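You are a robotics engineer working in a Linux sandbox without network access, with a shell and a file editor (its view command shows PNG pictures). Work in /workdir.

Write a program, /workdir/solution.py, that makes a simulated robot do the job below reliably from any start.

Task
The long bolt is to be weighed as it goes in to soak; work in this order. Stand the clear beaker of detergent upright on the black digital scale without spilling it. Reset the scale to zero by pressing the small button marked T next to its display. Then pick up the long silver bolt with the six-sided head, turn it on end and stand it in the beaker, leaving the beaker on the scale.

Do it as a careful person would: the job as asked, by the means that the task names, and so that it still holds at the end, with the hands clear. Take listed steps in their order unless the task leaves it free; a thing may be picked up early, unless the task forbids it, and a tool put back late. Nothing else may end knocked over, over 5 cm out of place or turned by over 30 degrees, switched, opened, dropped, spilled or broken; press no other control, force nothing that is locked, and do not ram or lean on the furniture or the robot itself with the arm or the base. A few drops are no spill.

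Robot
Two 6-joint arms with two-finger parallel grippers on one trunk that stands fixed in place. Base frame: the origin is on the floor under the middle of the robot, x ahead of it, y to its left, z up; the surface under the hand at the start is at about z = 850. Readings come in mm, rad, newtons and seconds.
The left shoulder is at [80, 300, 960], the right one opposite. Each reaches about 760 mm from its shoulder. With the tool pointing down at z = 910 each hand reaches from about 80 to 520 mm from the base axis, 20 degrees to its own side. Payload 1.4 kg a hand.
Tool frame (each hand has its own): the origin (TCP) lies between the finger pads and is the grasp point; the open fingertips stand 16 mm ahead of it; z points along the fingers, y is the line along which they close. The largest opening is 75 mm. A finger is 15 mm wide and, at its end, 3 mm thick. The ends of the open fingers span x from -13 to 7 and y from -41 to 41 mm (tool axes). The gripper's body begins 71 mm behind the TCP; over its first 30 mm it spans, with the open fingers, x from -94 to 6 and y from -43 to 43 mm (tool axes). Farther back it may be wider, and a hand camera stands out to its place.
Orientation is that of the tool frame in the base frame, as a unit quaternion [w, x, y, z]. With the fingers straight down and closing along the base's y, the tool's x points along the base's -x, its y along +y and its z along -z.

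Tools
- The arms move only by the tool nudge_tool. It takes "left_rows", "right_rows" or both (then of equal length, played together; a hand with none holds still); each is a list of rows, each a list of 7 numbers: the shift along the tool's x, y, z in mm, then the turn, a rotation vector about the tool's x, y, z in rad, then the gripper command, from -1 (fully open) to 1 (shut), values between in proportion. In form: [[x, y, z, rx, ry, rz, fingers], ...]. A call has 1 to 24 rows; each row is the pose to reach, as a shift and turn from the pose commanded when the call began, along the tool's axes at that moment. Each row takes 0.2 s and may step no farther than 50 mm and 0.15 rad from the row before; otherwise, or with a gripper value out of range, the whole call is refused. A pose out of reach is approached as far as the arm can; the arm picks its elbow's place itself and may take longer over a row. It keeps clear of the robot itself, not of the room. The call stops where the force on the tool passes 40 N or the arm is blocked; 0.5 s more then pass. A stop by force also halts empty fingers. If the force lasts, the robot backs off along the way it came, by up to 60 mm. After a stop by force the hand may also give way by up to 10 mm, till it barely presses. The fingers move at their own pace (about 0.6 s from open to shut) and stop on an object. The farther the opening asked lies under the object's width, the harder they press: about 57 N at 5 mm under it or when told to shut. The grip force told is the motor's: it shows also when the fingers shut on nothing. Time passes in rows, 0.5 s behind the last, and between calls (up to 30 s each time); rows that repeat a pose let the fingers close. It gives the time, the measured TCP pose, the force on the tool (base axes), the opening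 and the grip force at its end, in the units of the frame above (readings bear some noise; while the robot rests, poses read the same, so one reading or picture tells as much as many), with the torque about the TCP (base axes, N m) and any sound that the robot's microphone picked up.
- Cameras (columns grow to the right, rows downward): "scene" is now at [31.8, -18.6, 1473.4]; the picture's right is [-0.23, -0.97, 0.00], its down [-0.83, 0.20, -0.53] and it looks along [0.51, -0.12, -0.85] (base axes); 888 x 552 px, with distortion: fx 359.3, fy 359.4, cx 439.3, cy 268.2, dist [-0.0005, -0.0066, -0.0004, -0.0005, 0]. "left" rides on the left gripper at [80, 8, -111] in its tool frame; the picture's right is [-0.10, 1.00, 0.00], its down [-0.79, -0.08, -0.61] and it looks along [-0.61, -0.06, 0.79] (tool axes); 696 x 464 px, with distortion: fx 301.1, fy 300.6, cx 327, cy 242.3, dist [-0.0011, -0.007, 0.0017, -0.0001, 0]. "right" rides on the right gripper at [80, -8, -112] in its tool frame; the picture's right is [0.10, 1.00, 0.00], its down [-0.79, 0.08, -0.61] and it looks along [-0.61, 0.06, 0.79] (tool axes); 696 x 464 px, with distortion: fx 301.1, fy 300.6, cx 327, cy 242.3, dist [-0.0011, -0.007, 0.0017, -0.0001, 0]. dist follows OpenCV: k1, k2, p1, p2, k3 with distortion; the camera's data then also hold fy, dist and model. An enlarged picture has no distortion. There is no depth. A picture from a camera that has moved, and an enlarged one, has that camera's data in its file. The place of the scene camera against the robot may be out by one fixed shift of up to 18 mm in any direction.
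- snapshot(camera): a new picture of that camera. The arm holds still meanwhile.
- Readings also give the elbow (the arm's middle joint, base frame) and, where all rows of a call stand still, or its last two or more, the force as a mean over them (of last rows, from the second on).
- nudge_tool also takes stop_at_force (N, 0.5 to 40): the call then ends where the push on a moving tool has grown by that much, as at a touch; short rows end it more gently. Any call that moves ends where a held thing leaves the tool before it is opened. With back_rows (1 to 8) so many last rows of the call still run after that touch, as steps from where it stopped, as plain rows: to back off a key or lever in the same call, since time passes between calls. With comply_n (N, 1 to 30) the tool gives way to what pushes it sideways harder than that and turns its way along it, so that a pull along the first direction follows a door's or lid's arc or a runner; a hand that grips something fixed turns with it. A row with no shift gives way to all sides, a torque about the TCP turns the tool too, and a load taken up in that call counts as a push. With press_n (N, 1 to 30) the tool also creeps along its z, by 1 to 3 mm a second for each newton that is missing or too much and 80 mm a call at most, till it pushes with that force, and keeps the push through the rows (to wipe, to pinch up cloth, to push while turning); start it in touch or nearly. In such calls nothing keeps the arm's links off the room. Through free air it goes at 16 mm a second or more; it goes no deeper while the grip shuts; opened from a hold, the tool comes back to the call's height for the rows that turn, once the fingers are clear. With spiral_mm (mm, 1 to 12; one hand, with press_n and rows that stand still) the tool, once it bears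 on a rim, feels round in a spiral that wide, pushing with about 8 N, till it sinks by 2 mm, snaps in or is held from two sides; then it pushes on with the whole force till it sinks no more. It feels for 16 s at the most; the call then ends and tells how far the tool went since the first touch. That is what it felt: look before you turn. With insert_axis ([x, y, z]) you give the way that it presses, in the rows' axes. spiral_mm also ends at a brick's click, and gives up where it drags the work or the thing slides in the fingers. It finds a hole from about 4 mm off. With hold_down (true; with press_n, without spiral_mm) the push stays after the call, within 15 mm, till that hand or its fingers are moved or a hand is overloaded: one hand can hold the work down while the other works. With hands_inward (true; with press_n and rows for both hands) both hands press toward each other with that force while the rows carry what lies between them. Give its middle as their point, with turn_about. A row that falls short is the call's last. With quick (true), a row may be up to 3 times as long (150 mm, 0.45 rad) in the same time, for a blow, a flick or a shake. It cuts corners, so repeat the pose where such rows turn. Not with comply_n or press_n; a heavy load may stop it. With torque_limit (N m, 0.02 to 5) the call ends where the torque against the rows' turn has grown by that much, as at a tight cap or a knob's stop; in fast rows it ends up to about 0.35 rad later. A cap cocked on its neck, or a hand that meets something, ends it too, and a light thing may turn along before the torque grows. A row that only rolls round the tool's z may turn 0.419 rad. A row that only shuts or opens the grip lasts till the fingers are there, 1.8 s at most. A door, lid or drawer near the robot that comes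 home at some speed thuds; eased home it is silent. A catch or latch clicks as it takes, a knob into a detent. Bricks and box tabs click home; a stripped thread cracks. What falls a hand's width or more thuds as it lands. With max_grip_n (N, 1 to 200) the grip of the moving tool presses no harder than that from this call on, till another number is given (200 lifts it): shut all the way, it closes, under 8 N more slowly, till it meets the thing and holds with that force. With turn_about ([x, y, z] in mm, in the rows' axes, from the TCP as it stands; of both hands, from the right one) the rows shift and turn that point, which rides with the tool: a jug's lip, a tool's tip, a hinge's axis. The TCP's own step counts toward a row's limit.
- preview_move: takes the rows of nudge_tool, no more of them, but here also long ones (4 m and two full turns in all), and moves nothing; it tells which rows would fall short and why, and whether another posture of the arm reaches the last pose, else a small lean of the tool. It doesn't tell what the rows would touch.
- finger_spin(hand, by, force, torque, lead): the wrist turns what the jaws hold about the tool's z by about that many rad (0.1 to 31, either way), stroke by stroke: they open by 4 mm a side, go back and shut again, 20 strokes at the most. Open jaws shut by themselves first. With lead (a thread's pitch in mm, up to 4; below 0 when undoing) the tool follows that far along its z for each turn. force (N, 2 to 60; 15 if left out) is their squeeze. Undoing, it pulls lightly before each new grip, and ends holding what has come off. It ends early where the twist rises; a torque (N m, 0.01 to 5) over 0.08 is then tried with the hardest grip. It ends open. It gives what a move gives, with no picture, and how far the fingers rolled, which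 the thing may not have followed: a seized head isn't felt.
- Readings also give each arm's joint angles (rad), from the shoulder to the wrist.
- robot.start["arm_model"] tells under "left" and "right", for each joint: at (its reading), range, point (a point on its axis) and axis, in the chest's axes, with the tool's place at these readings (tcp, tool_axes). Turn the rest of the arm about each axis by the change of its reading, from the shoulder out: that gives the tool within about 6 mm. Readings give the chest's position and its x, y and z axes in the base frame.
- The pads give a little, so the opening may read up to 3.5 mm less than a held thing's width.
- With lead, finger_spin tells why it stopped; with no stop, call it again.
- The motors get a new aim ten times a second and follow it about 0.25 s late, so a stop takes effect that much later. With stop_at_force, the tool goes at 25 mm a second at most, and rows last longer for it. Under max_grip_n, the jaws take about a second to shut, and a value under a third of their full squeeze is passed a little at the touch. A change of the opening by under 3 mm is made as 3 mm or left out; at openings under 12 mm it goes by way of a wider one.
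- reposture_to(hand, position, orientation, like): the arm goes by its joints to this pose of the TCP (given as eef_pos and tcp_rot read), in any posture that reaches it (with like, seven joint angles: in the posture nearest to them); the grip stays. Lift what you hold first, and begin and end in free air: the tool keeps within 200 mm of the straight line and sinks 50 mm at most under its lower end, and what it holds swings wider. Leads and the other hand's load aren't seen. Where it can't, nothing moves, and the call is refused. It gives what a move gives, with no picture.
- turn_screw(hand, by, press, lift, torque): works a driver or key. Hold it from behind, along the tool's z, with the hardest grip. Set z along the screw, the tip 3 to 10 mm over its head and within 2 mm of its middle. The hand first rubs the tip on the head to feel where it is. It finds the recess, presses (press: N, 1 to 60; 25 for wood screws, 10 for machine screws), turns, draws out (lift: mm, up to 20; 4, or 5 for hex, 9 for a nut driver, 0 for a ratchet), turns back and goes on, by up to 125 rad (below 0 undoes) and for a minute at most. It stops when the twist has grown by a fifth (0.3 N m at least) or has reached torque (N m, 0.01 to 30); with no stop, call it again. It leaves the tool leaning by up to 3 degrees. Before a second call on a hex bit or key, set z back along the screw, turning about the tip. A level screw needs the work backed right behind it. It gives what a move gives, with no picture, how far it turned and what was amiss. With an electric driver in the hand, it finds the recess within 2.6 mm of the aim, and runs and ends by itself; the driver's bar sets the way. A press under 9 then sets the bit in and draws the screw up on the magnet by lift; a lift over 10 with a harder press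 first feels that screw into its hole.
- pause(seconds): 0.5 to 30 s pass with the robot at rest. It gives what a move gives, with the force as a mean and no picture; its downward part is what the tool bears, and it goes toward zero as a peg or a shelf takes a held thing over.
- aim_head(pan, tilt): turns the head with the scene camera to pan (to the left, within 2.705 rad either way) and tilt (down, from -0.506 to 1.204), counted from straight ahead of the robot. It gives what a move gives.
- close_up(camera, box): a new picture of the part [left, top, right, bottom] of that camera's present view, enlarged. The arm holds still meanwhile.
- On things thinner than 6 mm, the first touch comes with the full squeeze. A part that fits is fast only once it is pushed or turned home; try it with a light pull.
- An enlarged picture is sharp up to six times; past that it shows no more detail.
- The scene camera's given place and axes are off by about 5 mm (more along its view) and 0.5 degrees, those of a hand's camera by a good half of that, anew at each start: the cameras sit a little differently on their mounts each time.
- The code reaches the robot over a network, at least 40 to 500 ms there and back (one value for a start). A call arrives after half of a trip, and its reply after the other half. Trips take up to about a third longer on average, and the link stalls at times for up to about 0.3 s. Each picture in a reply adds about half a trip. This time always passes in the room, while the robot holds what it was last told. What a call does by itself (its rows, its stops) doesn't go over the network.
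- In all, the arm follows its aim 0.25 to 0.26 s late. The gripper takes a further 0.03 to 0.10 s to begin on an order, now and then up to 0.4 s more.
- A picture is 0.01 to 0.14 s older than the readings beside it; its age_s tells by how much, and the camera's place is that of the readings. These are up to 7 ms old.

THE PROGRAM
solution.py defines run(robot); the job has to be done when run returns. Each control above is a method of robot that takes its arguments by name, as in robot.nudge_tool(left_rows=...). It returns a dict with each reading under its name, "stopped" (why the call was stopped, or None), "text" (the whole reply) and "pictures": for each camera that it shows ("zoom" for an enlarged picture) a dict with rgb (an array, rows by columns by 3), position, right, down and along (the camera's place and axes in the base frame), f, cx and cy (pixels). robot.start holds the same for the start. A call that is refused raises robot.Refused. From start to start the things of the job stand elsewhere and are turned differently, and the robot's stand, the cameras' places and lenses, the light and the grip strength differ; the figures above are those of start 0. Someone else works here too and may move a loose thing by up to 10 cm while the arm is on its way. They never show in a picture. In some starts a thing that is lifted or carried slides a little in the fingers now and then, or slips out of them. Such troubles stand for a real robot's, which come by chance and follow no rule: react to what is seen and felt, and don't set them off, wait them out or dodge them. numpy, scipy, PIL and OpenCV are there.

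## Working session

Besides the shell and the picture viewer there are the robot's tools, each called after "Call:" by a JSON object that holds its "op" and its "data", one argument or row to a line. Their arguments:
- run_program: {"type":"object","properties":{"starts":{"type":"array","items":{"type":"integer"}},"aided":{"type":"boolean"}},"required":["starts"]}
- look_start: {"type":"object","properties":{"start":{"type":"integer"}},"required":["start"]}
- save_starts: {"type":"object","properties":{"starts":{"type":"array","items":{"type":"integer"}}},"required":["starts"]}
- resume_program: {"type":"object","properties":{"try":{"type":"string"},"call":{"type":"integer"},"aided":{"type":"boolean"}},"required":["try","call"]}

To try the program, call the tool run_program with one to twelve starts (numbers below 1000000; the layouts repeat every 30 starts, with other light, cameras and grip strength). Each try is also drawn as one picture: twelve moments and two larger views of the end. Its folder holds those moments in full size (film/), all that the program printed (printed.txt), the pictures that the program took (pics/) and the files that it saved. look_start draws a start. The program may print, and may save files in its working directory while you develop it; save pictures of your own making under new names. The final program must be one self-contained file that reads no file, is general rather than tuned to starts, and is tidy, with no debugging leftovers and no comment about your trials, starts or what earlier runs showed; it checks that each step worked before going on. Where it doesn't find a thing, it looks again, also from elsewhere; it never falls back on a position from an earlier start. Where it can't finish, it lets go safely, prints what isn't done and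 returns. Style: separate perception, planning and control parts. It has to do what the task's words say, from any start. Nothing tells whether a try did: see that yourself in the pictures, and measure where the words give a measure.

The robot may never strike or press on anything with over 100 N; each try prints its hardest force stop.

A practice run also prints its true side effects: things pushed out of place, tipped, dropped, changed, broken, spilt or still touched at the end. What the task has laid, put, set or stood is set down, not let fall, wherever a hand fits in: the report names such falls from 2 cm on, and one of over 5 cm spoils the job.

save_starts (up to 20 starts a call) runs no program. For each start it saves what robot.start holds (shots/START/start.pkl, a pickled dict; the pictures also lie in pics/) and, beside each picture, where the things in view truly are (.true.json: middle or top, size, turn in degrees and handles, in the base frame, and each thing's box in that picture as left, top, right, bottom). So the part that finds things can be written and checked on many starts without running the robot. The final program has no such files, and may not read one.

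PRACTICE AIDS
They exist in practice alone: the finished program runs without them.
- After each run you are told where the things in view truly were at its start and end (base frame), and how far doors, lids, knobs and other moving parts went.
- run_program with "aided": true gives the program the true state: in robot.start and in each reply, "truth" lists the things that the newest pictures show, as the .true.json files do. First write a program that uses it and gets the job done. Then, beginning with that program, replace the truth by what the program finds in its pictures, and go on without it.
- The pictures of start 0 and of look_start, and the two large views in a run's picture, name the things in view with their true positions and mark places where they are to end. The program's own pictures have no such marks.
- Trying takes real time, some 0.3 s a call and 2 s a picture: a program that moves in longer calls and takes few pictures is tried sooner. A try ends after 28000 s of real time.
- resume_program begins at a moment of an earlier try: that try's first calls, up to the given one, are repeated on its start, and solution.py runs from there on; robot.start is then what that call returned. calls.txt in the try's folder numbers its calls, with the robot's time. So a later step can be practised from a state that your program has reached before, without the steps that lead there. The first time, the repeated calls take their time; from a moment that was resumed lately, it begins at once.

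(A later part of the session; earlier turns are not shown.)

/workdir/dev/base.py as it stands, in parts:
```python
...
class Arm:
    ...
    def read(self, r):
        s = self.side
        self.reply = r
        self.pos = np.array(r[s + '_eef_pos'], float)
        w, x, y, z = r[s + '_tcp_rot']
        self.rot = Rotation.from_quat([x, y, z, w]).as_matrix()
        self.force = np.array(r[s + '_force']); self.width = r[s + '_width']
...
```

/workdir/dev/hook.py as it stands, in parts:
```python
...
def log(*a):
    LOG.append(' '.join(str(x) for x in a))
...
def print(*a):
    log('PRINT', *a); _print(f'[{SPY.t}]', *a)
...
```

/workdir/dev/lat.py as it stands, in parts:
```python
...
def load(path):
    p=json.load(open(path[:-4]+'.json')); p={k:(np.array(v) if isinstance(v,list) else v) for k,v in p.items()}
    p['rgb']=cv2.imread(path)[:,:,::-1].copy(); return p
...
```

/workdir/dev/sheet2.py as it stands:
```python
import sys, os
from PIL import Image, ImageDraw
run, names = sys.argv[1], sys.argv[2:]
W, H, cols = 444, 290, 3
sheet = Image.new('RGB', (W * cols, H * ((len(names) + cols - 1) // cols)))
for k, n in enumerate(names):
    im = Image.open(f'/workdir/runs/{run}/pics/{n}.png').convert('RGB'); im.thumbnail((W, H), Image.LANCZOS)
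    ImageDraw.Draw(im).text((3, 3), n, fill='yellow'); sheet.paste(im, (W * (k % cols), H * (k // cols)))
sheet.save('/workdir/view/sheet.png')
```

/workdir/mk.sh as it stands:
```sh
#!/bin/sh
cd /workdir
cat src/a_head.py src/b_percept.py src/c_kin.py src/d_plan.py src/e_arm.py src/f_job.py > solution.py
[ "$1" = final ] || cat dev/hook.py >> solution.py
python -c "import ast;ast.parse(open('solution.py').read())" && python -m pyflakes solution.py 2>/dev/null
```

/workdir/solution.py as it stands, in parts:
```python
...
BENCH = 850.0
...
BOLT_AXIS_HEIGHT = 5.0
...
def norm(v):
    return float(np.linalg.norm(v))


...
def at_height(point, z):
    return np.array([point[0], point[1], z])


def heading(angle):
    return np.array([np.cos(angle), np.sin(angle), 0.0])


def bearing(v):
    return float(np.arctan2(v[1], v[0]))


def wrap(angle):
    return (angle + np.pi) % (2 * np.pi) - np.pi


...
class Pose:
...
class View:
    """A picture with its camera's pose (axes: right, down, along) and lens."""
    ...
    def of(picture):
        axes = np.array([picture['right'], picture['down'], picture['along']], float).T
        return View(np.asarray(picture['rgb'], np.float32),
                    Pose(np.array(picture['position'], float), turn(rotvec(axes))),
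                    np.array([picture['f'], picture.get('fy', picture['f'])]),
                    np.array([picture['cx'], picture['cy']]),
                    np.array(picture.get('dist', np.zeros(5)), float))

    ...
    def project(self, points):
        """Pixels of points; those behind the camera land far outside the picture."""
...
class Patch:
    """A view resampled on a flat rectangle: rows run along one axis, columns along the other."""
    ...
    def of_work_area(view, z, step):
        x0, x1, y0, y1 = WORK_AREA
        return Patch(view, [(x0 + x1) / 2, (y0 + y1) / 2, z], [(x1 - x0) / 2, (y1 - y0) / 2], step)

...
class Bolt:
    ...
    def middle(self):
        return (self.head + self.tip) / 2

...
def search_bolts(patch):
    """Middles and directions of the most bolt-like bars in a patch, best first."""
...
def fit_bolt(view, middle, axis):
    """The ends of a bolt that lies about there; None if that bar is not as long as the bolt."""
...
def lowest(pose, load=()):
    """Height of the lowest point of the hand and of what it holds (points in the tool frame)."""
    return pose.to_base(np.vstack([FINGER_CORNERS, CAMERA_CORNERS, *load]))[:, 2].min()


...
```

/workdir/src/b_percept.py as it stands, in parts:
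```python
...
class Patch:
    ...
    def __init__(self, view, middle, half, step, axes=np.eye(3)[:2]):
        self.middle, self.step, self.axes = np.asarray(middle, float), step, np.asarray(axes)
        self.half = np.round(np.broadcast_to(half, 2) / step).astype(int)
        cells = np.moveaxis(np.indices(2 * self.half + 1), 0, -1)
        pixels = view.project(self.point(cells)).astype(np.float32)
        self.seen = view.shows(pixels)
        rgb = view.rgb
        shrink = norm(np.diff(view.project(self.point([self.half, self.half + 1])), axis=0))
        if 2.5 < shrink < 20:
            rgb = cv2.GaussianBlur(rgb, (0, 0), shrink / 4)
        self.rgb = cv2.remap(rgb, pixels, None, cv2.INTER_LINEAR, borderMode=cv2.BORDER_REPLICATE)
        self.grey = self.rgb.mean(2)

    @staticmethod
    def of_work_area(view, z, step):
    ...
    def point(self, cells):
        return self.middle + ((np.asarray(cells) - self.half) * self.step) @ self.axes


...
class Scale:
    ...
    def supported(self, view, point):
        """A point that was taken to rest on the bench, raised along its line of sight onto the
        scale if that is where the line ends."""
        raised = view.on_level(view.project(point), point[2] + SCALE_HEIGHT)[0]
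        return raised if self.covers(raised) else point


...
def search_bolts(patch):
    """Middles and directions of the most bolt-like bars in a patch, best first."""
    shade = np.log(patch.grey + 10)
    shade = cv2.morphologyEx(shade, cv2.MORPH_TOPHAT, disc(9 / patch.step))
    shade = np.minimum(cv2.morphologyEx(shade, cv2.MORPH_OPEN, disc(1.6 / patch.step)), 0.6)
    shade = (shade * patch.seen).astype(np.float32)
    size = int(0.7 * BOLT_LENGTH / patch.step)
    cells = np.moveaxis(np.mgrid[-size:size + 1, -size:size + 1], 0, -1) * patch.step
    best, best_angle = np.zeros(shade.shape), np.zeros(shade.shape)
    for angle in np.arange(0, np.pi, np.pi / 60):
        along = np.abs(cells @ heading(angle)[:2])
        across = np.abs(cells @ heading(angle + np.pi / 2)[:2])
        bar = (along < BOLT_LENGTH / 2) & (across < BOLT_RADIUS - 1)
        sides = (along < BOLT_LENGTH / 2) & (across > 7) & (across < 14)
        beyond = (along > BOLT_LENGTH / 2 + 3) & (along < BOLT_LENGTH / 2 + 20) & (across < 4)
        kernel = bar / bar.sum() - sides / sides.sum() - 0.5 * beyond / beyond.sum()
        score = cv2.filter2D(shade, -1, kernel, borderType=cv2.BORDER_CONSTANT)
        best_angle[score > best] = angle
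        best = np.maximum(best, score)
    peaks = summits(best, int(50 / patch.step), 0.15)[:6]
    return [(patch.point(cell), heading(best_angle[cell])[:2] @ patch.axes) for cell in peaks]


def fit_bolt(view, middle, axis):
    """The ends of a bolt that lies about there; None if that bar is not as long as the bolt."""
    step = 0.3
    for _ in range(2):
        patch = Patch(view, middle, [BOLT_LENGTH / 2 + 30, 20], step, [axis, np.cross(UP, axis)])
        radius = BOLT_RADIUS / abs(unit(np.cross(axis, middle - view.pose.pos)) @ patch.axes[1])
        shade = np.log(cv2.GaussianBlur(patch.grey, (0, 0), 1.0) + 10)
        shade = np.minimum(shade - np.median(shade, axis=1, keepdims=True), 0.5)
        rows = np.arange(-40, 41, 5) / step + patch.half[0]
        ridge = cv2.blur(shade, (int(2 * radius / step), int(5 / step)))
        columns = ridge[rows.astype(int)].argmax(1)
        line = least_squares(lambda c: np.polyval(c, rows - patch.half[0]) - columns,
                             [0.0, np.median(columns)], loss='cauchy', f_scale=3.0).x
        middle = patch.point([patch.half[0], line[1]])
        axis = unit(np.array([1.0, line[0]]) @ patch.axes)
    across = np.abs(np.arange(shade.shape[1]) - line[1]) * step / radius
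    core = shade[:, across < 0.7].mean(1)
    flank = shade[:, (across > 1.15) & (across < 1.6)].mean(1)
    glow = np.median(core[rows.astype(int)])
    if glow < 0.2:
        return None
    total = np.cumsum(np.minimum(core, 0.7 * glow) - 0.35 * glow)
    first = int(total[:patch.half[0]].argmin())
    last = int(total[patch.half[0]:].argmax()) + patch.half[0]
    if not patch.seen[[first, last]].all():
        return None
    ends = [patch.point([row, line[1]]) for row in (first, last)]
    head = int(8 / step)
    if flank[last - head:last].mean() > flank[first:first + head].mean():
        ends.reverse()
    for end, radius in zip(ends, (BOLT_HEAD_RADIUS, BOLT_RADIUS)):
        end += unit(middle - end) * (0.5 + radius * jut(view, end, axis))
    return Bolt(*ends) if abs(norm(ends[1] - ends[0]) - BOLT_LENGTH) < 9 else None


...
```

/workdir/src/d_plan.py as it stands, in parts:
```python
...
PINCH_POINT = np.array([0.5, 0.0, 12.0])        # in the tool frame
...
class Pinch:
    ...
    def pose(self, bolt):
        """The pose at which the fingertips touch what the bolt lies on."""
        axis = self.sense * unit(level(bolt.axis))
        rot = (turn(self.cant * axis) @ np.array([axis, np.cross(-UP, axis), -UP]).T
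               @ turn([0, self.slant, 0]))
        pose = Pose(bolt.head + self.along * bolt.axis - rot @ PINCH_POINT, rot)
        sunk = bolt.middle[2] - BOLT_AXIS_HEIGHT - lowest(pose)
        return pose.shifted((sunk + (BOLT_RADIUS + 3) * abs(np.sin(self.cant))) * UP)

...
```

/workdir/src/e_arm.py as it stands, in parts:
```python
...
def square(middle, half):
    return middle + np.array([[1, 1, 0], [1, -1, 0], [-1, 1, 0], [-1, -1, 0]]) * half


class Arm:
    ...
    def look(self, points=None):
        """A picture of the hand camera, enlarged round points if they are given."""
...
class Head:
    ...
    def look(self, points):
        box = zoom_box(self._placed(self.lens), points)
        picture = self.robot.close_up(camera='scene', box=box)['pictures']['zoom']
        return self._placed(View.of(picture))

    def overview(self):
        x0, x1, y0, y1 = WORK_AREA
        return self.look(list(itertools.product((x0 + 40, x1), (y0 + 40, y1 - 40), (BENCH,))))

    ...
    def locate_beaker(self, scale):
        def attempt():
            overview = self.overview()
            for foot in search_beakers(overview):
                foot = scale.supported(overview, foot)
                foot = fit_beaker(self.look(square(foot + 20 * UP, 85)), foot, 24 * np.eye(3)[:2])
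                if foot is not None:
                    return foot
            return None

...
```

View /workdir/view/ends.png

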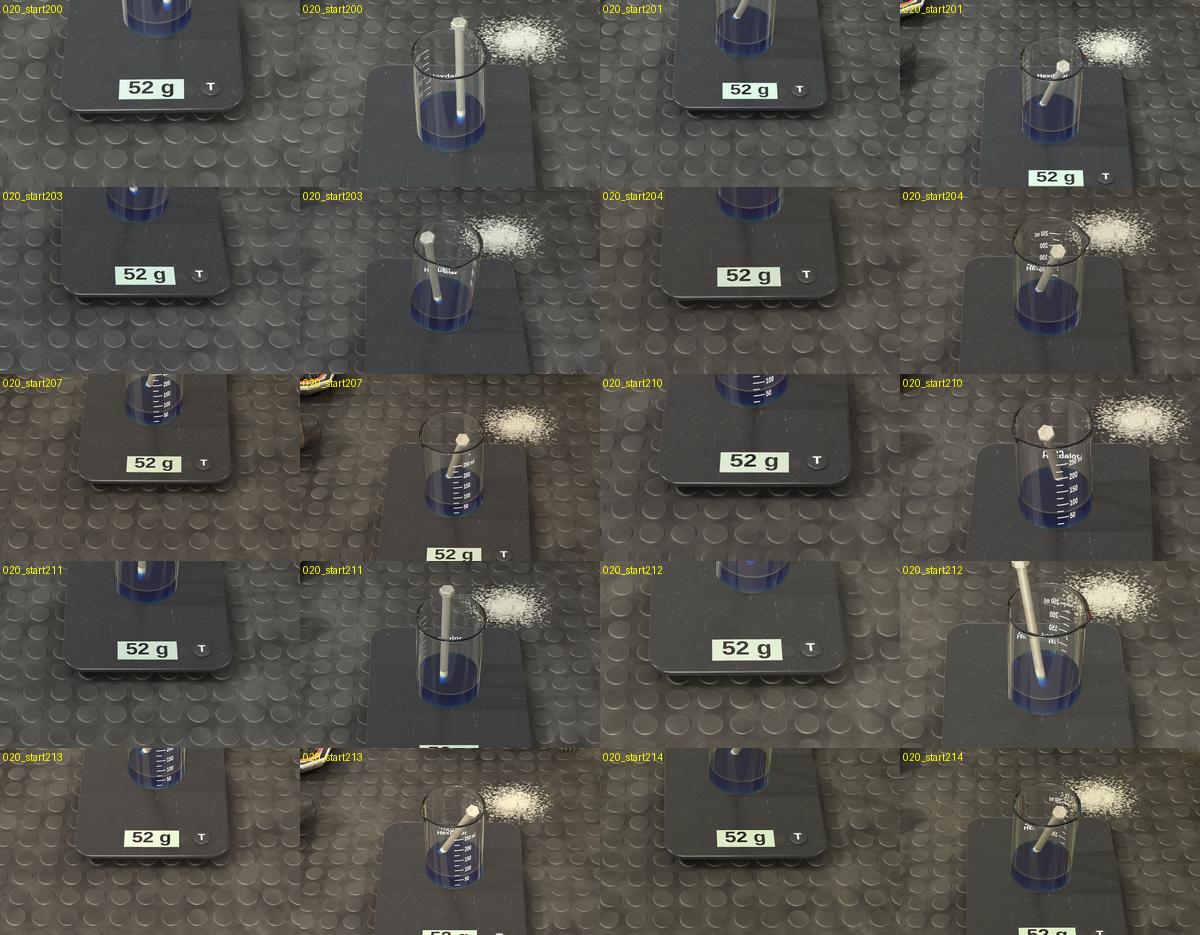

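```bash
cd /workdir && grep -v nudge_tool runs/020_start207/calls.txt | awk '{printf "%s:%s ", $1, substr($4,1,3)}'; echo; ls runs/020_start207/pics | grep png | sed 's/.png//; s/_zoom/z/' | tr '\n' ' '
```

```text
7:aim 8:sna 9:clo 10:clo 11:clo 12:clo 14:sna 15:clo 17:clo 18:clo 20:sna 21:clo 23:clo 24:clo 25:clo 27:clo 30:clo 36:clo 39:clo 41:clo 43:clo 45:clo 56:clo 57:clo 58:clo 64:clo 68:clo 87:clo 90:clo 91:clo 92:clo 93:clo 94:clo 95:clo 96:clo 97:clo 98:clo 99:clo 100:aim 101:sna 102:clo 103:clo 104:clo 105:clo 106:clo 107:clo 108:clo 109:aim 110:sna 111:clo 112:clo 113:clo 114:clo 115:clo 116:clo 117:clo 118:aim 119:sna 120:clo 121:clo 122:clo 124:sna 126:sna 162:aim 163:sna 164:clo 165:clo 168:sna 170:sna 184:clo 210:clo 211:clo 212:clo 213:clo 
000_left 000_right 000_scene 010_scene 011z 012z 013z 014z 017_left 018z 021z 022z 025_right 026z 029z 030z 031z 034z 037z 045z 049z 052z 054z 057z 071z 072z 073z 081z 086z 108z 112z 113z 114z 115z 116z 117z 118z 119z 120z 121z 124_scene 125z 126z 127z 128z 129z 130z 131z 133_scene 134z 135z 136z 137z 138z 139z 140z 142_scene 143z 144z 145z 147_right 150_right 191_scene 192z 193z 196_right 198_right 214z 243z 244z 245z 246z 
```

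```bash
cd /workdir && python dev/sheet2.py 020_start207 115_zoom 116_zoom 125_zoom 126_zoom 143_zoom 144_zoom
```

```text
(no output)
```

View /workdir/view/sheet.png

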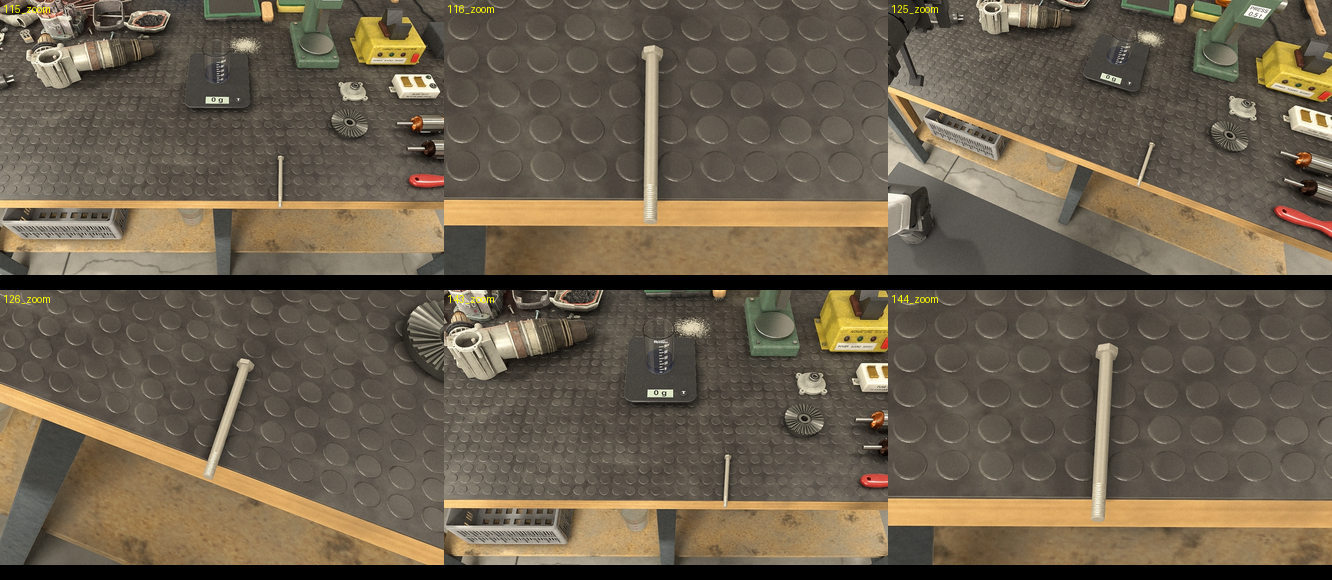

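```bash
cd /workdir && cat > dev/t_white.py <<'EOF'
import sys, glob, json, pickle, numpy as np
sys.path.insert(0, '/workdir')
from PIL import Image
import solution as S
from solution import *
init = Patch.__init__
MODE = [0]
def init2(self, *a, **k):
    init(self, *a, **k)
    if MODE[0]: self.grey = self.rgb.min(2)
Patch.__init__ = init2
def both(view, middle, axis):
    out = []
    for MODE[0] in (0, 1):
        out.append(fit_bolt(view, middle, axis))
    return out
for n in ('116', '126', '135', '144'):
    d = json.load(open(f'runs/020_start207/pics/{n}_zoom.json')); d['rgb'] = np.array(Image.open(f'runs/020_start207/pics/{n}_zoom.png').convert('RGB'))
    print(n, [b and (b.middle.round(), round(norm(b.tip - b.head)), round(np.degrees(bearing(b.axis)))) for b in both(View.of(d), np.array([396., -123, 855]), heading(np.radians(174)))])
rows = []; ranks = []
for f in sorted(glob.glob('runs/0*/v*.pkl')):
    if int(f[5:8]) < 8: continue
    d = pickle.load(open(f, 'rb'))
    if d['kind'] != 'scene' or d['tag'] not in ('locate_bolt', 'overview') or 'long hex bolt' not in d['truth']: continue
    t = d['truth']['long hex bolt']
    if t['centre'][2] > 860: continue
    view = View(d['rgb'].astype(np.float32), Pose(d['pos'], d['rot']), d['focal'], d['centre'], d['dist'])
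    mid, ax = at_height(t['centre'], 855), heading(np.radians(t['yaw']))
    if d['tag'] == 'overview':
        if len(ranks) < 400 and hash(f) % 3 == 0:
            r = []
            for MODE[0] in (0, 1):
                c = search_bolts(Patch.of_work_area(view, 855, 1.5))
                r.append(next((i for i, (m, a) in enumerate(c) if norm(m - mid) < 30), 9))
            ranks.append(r)
        continue
    if np.abs(view.project(mid) - view.size / 2).max() > 100: continue
    r = [(norm(b.tip - b.head), np.degrees(wrap(bearing(b.axis) - bearing(ax))), (b.middle - mid) @ ax) if b else (np.nan,) * 3 for b in both(view, mid, ax)]
    rows.append(r)
    if np.isnan(r).any() or abs(r[0][0] - 124) > 4 or abs(r[1][0] - 124) > 4 or abs(r[0][1] - r[1][1]) > 3: print(f, np.round(r, 1).tolist())
rows = np.array(rows); print(len(rows), 'len mean', np.nanmean(rows[..., 0], 0), 'sd', np.nanstd(rows[..., 0], 0), 'missing', np.isnan(rows[..., 0]).sum(0))
ranks = np.array(ranks); print('ranks', [np.bincount(ranks[:, k], minlength=10) for k in (0, 1)])
EOF
python dev/t_white.py
```

```text
116 [None, (array([ 402., -116.,  855.]), 127, 174)]
126 [None, (array([ 400., -118.,  855.]), 126, 174)]
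135 [None, (array([ 406., -115.,  855.]), 127, 174)]
144 [(array([ 406., -118.,  855.]), 123, 174), (array([ 404., -117.,  855.]), 127, 174)]
runs/012_start27/v097.pkl [[119.4, -0.4, -1.0], [123.3, -0.4, 1.0]]
runs/019_start117/v108.pkl [[119.2, -0.4, 0.1], [123.4, -0.4, 2.2]]
75 len mean [123.40055503 123.42168515] sd [0.75171858 0.33821977] missing [0 0]
ranks [array([112,   0,   0,   0,   0,   0,   0,   0,   0,   0]), array([112,   0,   0,   0,   0,   0,   0,   0,   0,   0])]
```

```bash
cd /workdir && python - <<'EOF'
def sub(path, old, new):
    s = open(path).read()
    assert s.count(old) == 1, (path, old, s.count(old))
    open(path, 'w').write(s.replace(old, new))
P='src/b_percept.py'
sub(P, '''        self.grey = self.rgb.mean(2)
''', '''        self.grey = self.rgb.mean(2)
        self.white = self.rgb.min(2)        # high on bare metal, low on wood and other colours
''')
sub(P, '''    shade = np.log(patch.grey + 10)
    shade = cv2.morphologyEx(shade, cv2.MORPH_TOPHAT''', '''    shade = np.log(patch.white + 10)
    shade = cv2.morphologyEx(shade, cv2.MORPH_TOPHAT''')
sub(P, '''        shade = np.log(cv2.GaussianBlur(patch.grey, (0, 0), 1.0) + 10)
        shade = np.minimum(shade - np.median''', '''        shade = np.log(cv2.GaussianBlur(patch.white, (0, 0), 1.0) + 10)
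        shade = np.minimum(shade - np.median''')
EOF
./mk.sh final; awk 'length>100' solution.py; cp solution.py dev/final_021.py
python - <<'EOF'
import sys, json, numpy as np
sys.path.insert(0, '/workdir')
from PIL import Image
from solution import *
# the bolt that lay half on the scale
for n in ('212', '213', '214', '221', '222', '223'):
    d = json.load(open(f'/workdir/runs/013_start102/pics/{n}_zoom.json')); d['rgb'] = np.array(Image.open(f'/workdir/runs/013_start102/pics/{n}_zoom.png').convert('RGB'))
    v = View.of(d)
    if n in ('212', '221'):
        c = search_bolts(Patch.of_work_area(v, 855, 1.5)); print(n, [(m[:2].round(), round(np.degrees(bearing(a)))) for m, a in c[:3]])
    else:
        print(n, [b and (b.middle.round(), round(norm(b.tip - b.head)), round(np.degrees(bearing(b.axis)))) for b in [fit_bolt(v, m, a) for m, a in c[:2]]])
EOF
```

```text
212 [(array([ 589., -132.]), 6), (array([838., 269.]), 18), (array([772., 374.]), 27)]
213 [None, None]
214 [None, (array([841., 269., 855.]), 119, -162)]
221 [(array([264., 431.]), 57), (array([ 590., -128.]), 3), (array([838., 269.]), 15)]
222 [None, None]
223 [None, None]
```

```bash
cd /workdir && python dev/sheet2.py 013_start102 213_zoom 214_zoom 223_zoom
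```

```text
(no output)
```

View /workdir/view/sheet.png

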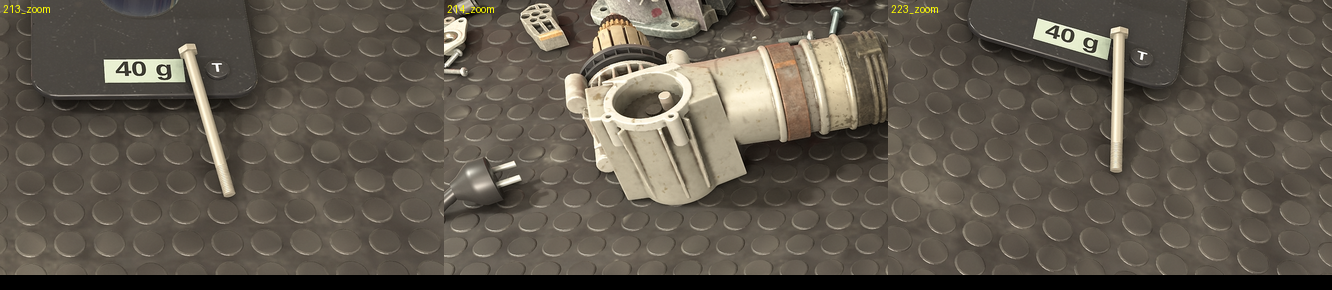

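```bash
cd /workdir && python - <<'EOF'
def sub(path, old, new):
    s = open(path).read()
    assert s.count(old) == 1, (path, old, s.count(old))
    open(path, 'w').write(s.replace(old, new))
P='src/b_percept.py'
sub(P, '''def fit_bolt(view, middle, axis):
    """The ends of a bolt that lies about there; None if that bar is not as long as the bolt."""
''', '''def fit_bolt(view, middle, axis, scale):
    """The ends of a bolt that lies about there, on the bench or the scale or across its edge.
    None if that bar is not as long as the bolt or does not stand out all along."""
''')
sub(P, '''    if not patch.seen[[first, last]].all():
        return None
    ends = [patch.point([row, line[1]]) for row in (first, last)]
''', '''    if not patch.seen[[first, last]].all():
        return None
    STAT.append((np.percentile((core - flank)[first:last + 1], 30), glow))
    ends = [scale.supported(view, patch.point([row, line[1]])) for row in (first, last)]
''')
sub('src/e_arm.py', '''            overview = self.overview()
            patch = Patch.of_work_area(overview, BENCH + BOLT_AXIS_HEIGHT, 1.5)
            for middle, axis in search_bolts(patch):
                middle = scale.supported(overview, middle)
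                bolt = fit_bolt(self.look(square(middle, 100)), middle, axis)
''', '''            patch = Patch.of_work_area(self.overview(), BENCH + BOLT_AXIS_HEIGHT, 1.5)
            for middle, axis in search_bolts(patch):
                bolt = fit_bolt(self.look(square(middle, 100)), middle, axis, scale)
''')
sub('src/d_plan.py', '''        pose = Pose(bolt.head + self.along * bolt.axis - rot @ PINCH_POINT, rot)
        sunk = bolt.middle[2] - BOLT_AXIS_HEIGHT - lowest(pose)
''', '''        point = bolt.head + self.along * bolt.axis
        pose = Pose(point - rot @ PINCH_POINT, rot)
        sunk = point[2] - BOLT_AXIS_HEIGHT - lowest(pose)
''')
EOF
./mk.sh final; cat > dev/t_white2.py <<'EOF'
import sys, glob, json, pickle, numpy as np
sys.path.insert(0, '/workdir')
from PIL import Image
import solution as S
from solution import *
S.STAT = STAT = []
def load(run, n):
    d = json.load(open(f'runs/{run}/pics/{n}_zoom.json')); d['rgb'] = np.array(Image.open(f'runs/{run}/pics/{n}_zoom.png').convert('RGB')); return View.of(d)
def mk(b):
    right = np.array([0, -1.0, 0]); return Scale(at_height(b - 55 * right, 868), at_height(b, 871), right)
def show(b): return b and (b.head.round().tolist(), b.tip.round().tolist(), round(norm(b.tip - b.head)))
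for run, btn, groups in (('013_start102', [624, -135, 0], [(212, 218), (221, 223)]), ('020_start207', [624, -35, 0], [(115, 121), (125, 131), (134, 140), (143, 144)])):
    scale = mk(np.array(btn, float))
    for a, z in groups:
        c = search_bolts(Patch.of_work_area(load(run, a), 855, 1.5))
        for n in range(a + 1, z + 1):
            v = load(run, n)
            for m, ax in c:
                if np.abs(v.project(m) - v.size / 2).max() < 120:
                    STAT.clear(); b = fit_bolt(v, m, ax, scale)
                    if b or (STAT and STAT[0][0] > 0.15): print(n, m[:2].round(), show(b), np.round(STAT, 2))
pos, neg = [], []
for f in sorted(glob.glob('runs/0*/v*.pkl')):
    if int(f[5:8]) < 8: continue
    d = pickle.load(open(f, 'rb'))
    if d['kind'] != 'scene' or d['tag'] not in ('locate_bolt', 'overview') or 'long hex bolt' not in d['truth']: continue
    t = d['truth']['long hex bolt']
    if t['centre'][2] > 860: continue
    scale = mk(np.array(d['truth']['small digital scale tare button']['centre']))
    view = View(d['rgb'].astype(np.float32), Pose(d['pos'], d['rot']), d['focal'], d['centre'], d['dist'])
    mid, ax = at_height(t['centre'], 855), heading(np.radians(t['yaw']))
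    if d['tag'] == 'overview':
        if int(f[-7:-4]) % 4 == 0:
            for m, a in search_bolts(Patch.of_work_area(view, 855, 1.5)):
                STAT.clear()
                if norm(m - mid) > 60 and fit_bolt(view, m, a, scale): neg.append((*STAT[0], *m[:2]))
        continue
    if np.abs(view.project(mid) - view.size / 2).max() > 100: continue
    STAT.clear(); b = fit_bolt(view, mid, ax, scale)
    pos.append((*STAT[0], norm(b.tip - b.head), b.head[2], b.tip[2]) if b else [np.nan] * 5)
print('pos', len(pos), np.min(pos, 0).round(2), np.max(pos, 0).round(2)); print('neg', np.round(neg, 2).tolist())
EOF
python dev/t_white2.py
```

```text
213 [ 589. -132.] ([655.0, -118.0, 871.0], [530.0, -138.0, 855.0], 128) [[0.56 0.5 ]]
215 [300. 342.] None [[0.34 0.48]]
216 [859. 161.] None [[0.23 0.22]]
222 [264. 431.] None [[0.22 0.36]]
222 [283. 461.] ([255.0, 417.0, 855.0], [320.0, 532.0, 855.0], 132) [[0.21 0.39]]
223 [ 590. -128.] ([657.0, -116.0, 871.0], [532.0, -135.0, 855.0], 127) [[0.57 0.5 ]]
223 [ 624. -124.] ([659.0, -115.0, 870.0], [535.0, -135.0, 855.0], 126) [[0.55 0.5 ]]
116 [ 406. -116.] ([465.0, -123.0, 855.0], [339.0, -109.0, 855.0], 127) [[0.7 0.5]]
117 [302. 406.] None [[0.27 0.49]]
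119 [302. 406.] None [[0.27 0.49]]
126 [ 403. -120.] ([462.0, -125.0, 855.0], [337.0, -111.0, 855.0], 126) [[0.77 0.5 ]]
127 [295. 419.] None [[0.27 0.45]]
131 [838. 388.] None [[0.36 0.26]]
135 [ 410. -116.] ([469.0, -122.0, 855.0], [342.0, -108.0, 855.0], 127) [[0.74 0.5 ]]
136 [300. 394.] None [[0.27 0.41]]
144 [ 409. -118.] ([467.0, -125.0, 855.0], [341.0, -110.0, 855.0], 127) [[0.69 0.5 ]]
pos 75 [6.3000e-01 5.0000e-01 1.2193e+02 8.5500e+02 8.5500e+02] [8.5000e-01 5.0000e-01 1.2407e+02 8.5500e+02 8.5500e+02]
neg [[0.35, 0.29, 860.5, 309.5], [0.32, 0.29, 860.5, 309.5], [0.31, 0.23, 838.0, 264.5], [0.29, 0.26, 838.0, 261.5], [0.3, 0.26, 766.0, 267.5], [0.33, 0.43, 269.5, 318.5], [0.31, 0.28, 835.0, 323.0], [0.33, 0.27, 835.0, 323.0], [0.3, 0.25, 839.5, 263.0], [0.35, 0.25, 766.0, 312.5], [0.36, 0.26, 844.0, 387.5], [0.34, 0.27, 781.0, 321.5], [0.35, 0.28, 781.0, 321.5], [0.26, 0.27, 791.5, 266.0], [0.29, 0.25, 767.5, 258.5], [0.39, 0.27, 842.5, 380.0], [0.38, 0.26, 842.5, 380.0], [0.37, 0.27, 842.5, 380.0]]
```

```bash
cd /workdir && python - <<'EOF'
def sub(path, old, new):
    s = open(path).read()
    assert s.count(old) == 1, (path, old, s.count(old))
    open(path, 'w').write(s.replace(old, new))
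P='src/b_percept.py'
sub(P, '''    if not patch.seen[[first, last]].all():
        return None
    STAT.append((np.percentile((core - flank)[first:last + 1], 30), glow))
''', '''    standing_out = np.percentile((core - flank)[first:last + 1], 30)
    if standing_out < 0.36 or not patch.seen[[first, last]].all():
        return None
''')
sub(P, '''    if glow < 0.2:
''', '''    if glow < 0.32:
''')
EOF
./mk.sh final; grep -c STAT solution.py; awk 'length>100' solution.py; cp solution.py dev/final_021.py
sed -e 's/neg.append((\*STAT\[0\], \*m\[:2\]))/neg.append(m[:2])/; s/pos.append((\*STAT\[0\], norm/pos.append((norm/; s/\[np.nan\] \* 5/[np.nan] * 3/' dev/t_white2.py > dev/t_white3.py; python dev/t_white3.py; sed -n '/^def fit_bolt/,/^def jut/p' solution.py
```

```text
0
213 [ 589. -132.] ([655.0, -118.0, 871.0], [530.0, -138.0, 855.0], 128) []
223 [ 590. -128.] ([657.0, -116.0, 871.0], [532.0, -135.0, 855.0], 127) []
223 [ 624. -124.] ([659.0, -115.0, 870.0], [535.0, -135.0, 855.0], 126) []
116 [ 406. -116.] ([465.0, -123.0, 855.0], [339.0, -109.0, 855.0], 127) []
126 [ 403. -120.] ([462.0, -125.0, 855.0], [337.0, -111.0, 855.0], 126) []
135 [ 410. -116.] ([469.0, -122.0, 855.0], [342.0, -108.0, 855.0], 127) []
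144 [ 409. -118.] ([467.0, -125.0, 855.0], [341.0, -110.0, 855.0], 127) []
pos 75 [121.93 855.   855.  ] [124.07 855.   855.  ]
neg []
def fit_bolt(view, middle, axis, scale):
    """The ends of a bolt that lies about there, on the bench or the scale or across its edge.
    None if that bar is not as long as the bolt or does not stand out all along."""
    step = 0.3
    for _ in range(2):
        patch = Patch(view, middle, [BOLT_LENGTH / 2 + 30, 20], step, [axis, np.cross(UP, axis)])
        radius = BOLT_RADIUS / abs(unit(np.cross(axis, middle - view.pose.pos)) @ patch.axes[1])
        shade = np.log(cv2.GaussianBlur(patch.white, (0, 0), 1.0) + 10)
        shade = np.minimum(shade - np.median(shade, axis=1, keepdims=True), 0.5)
        rows = np.arange(-40, 41, 5) / step + patch.half[0]
        ridge = cv2.blur(shade, (int(2 * radius / step), int(5 / step)))
        columns = ridge[rows.astype(int)].argmax(1)
        line = least_squares(lambda c: np.polyval(c, rows - patch.half[0]) - columns,
                             [0.0, np.median(columns)], loss='cauchy', f_scale=3.0).x
        middle = patch.point([patch.half[0], line[1]])
        axis = unit(np.array([1.0, line[0]]) @ patch.axes)
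    across = np.abs(np.arange(shade.shape[1]) - line[1]) * step / radius
    core = shade[:, across < 0.7].mean(1)
    flank = shade[:, (across > 1.15) & (across < 1.6)].mean(1)
    glow = np.median(core[rows.astype(int)])
    if glow < 0.32:
        return None
    total = np.cumsum(np.minimum(core, 0.7 * glow) - 0.35 * glow)
    first = int(total[:patch.half[0]].argmin())
    last = int(total[patch.half[0]:].argmax()) + patch.half[0]
    standing_out = np.percentile((core - flank)[first:last + 1], 30)
    if standing_out < 0.36 or not patch.seen[[first, last]].all():
        return None
    ends = [scale.supported(view, patch.point([row, line[1]])) for row in (first, last)]
    head = int(8 / step)
    if flank[last - head:last].mean() > flank[first:first + head].mean():
        ends.reverse()
    for end, radius in zip(ends, (BOLT_HEAD_RADIUS, BOLT_RADIUS)):
        end += unit(middle - end) * (0.5 + radius * jut(view, end, axis))
    return Bolt(*ends) if abs(norm(ends[1] - ends[0]) - BOLT_LENGTH) < 9 else None


def jut(view, end, axis):
```

```bash
cd /workdir && cmp solution.py dev/final_021.py && wc solution.py && ls runs | tail -30
```

```text
 1500  7765 67282 solution.py
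013_start105
013_start106
013_start107
013_start108
013_start109
014_start102
015_start102
016_start102
017_start102
018_start102
019_start110
019_start111
019_start112
019_start113
019_start114
019_start115
019_start116
019_start117
019_start118
019_start119
020_start200
020_start201
020_start203
020_start204
020_start207
020_start210
020_start211
020_start212
020_start213
020_start214
```

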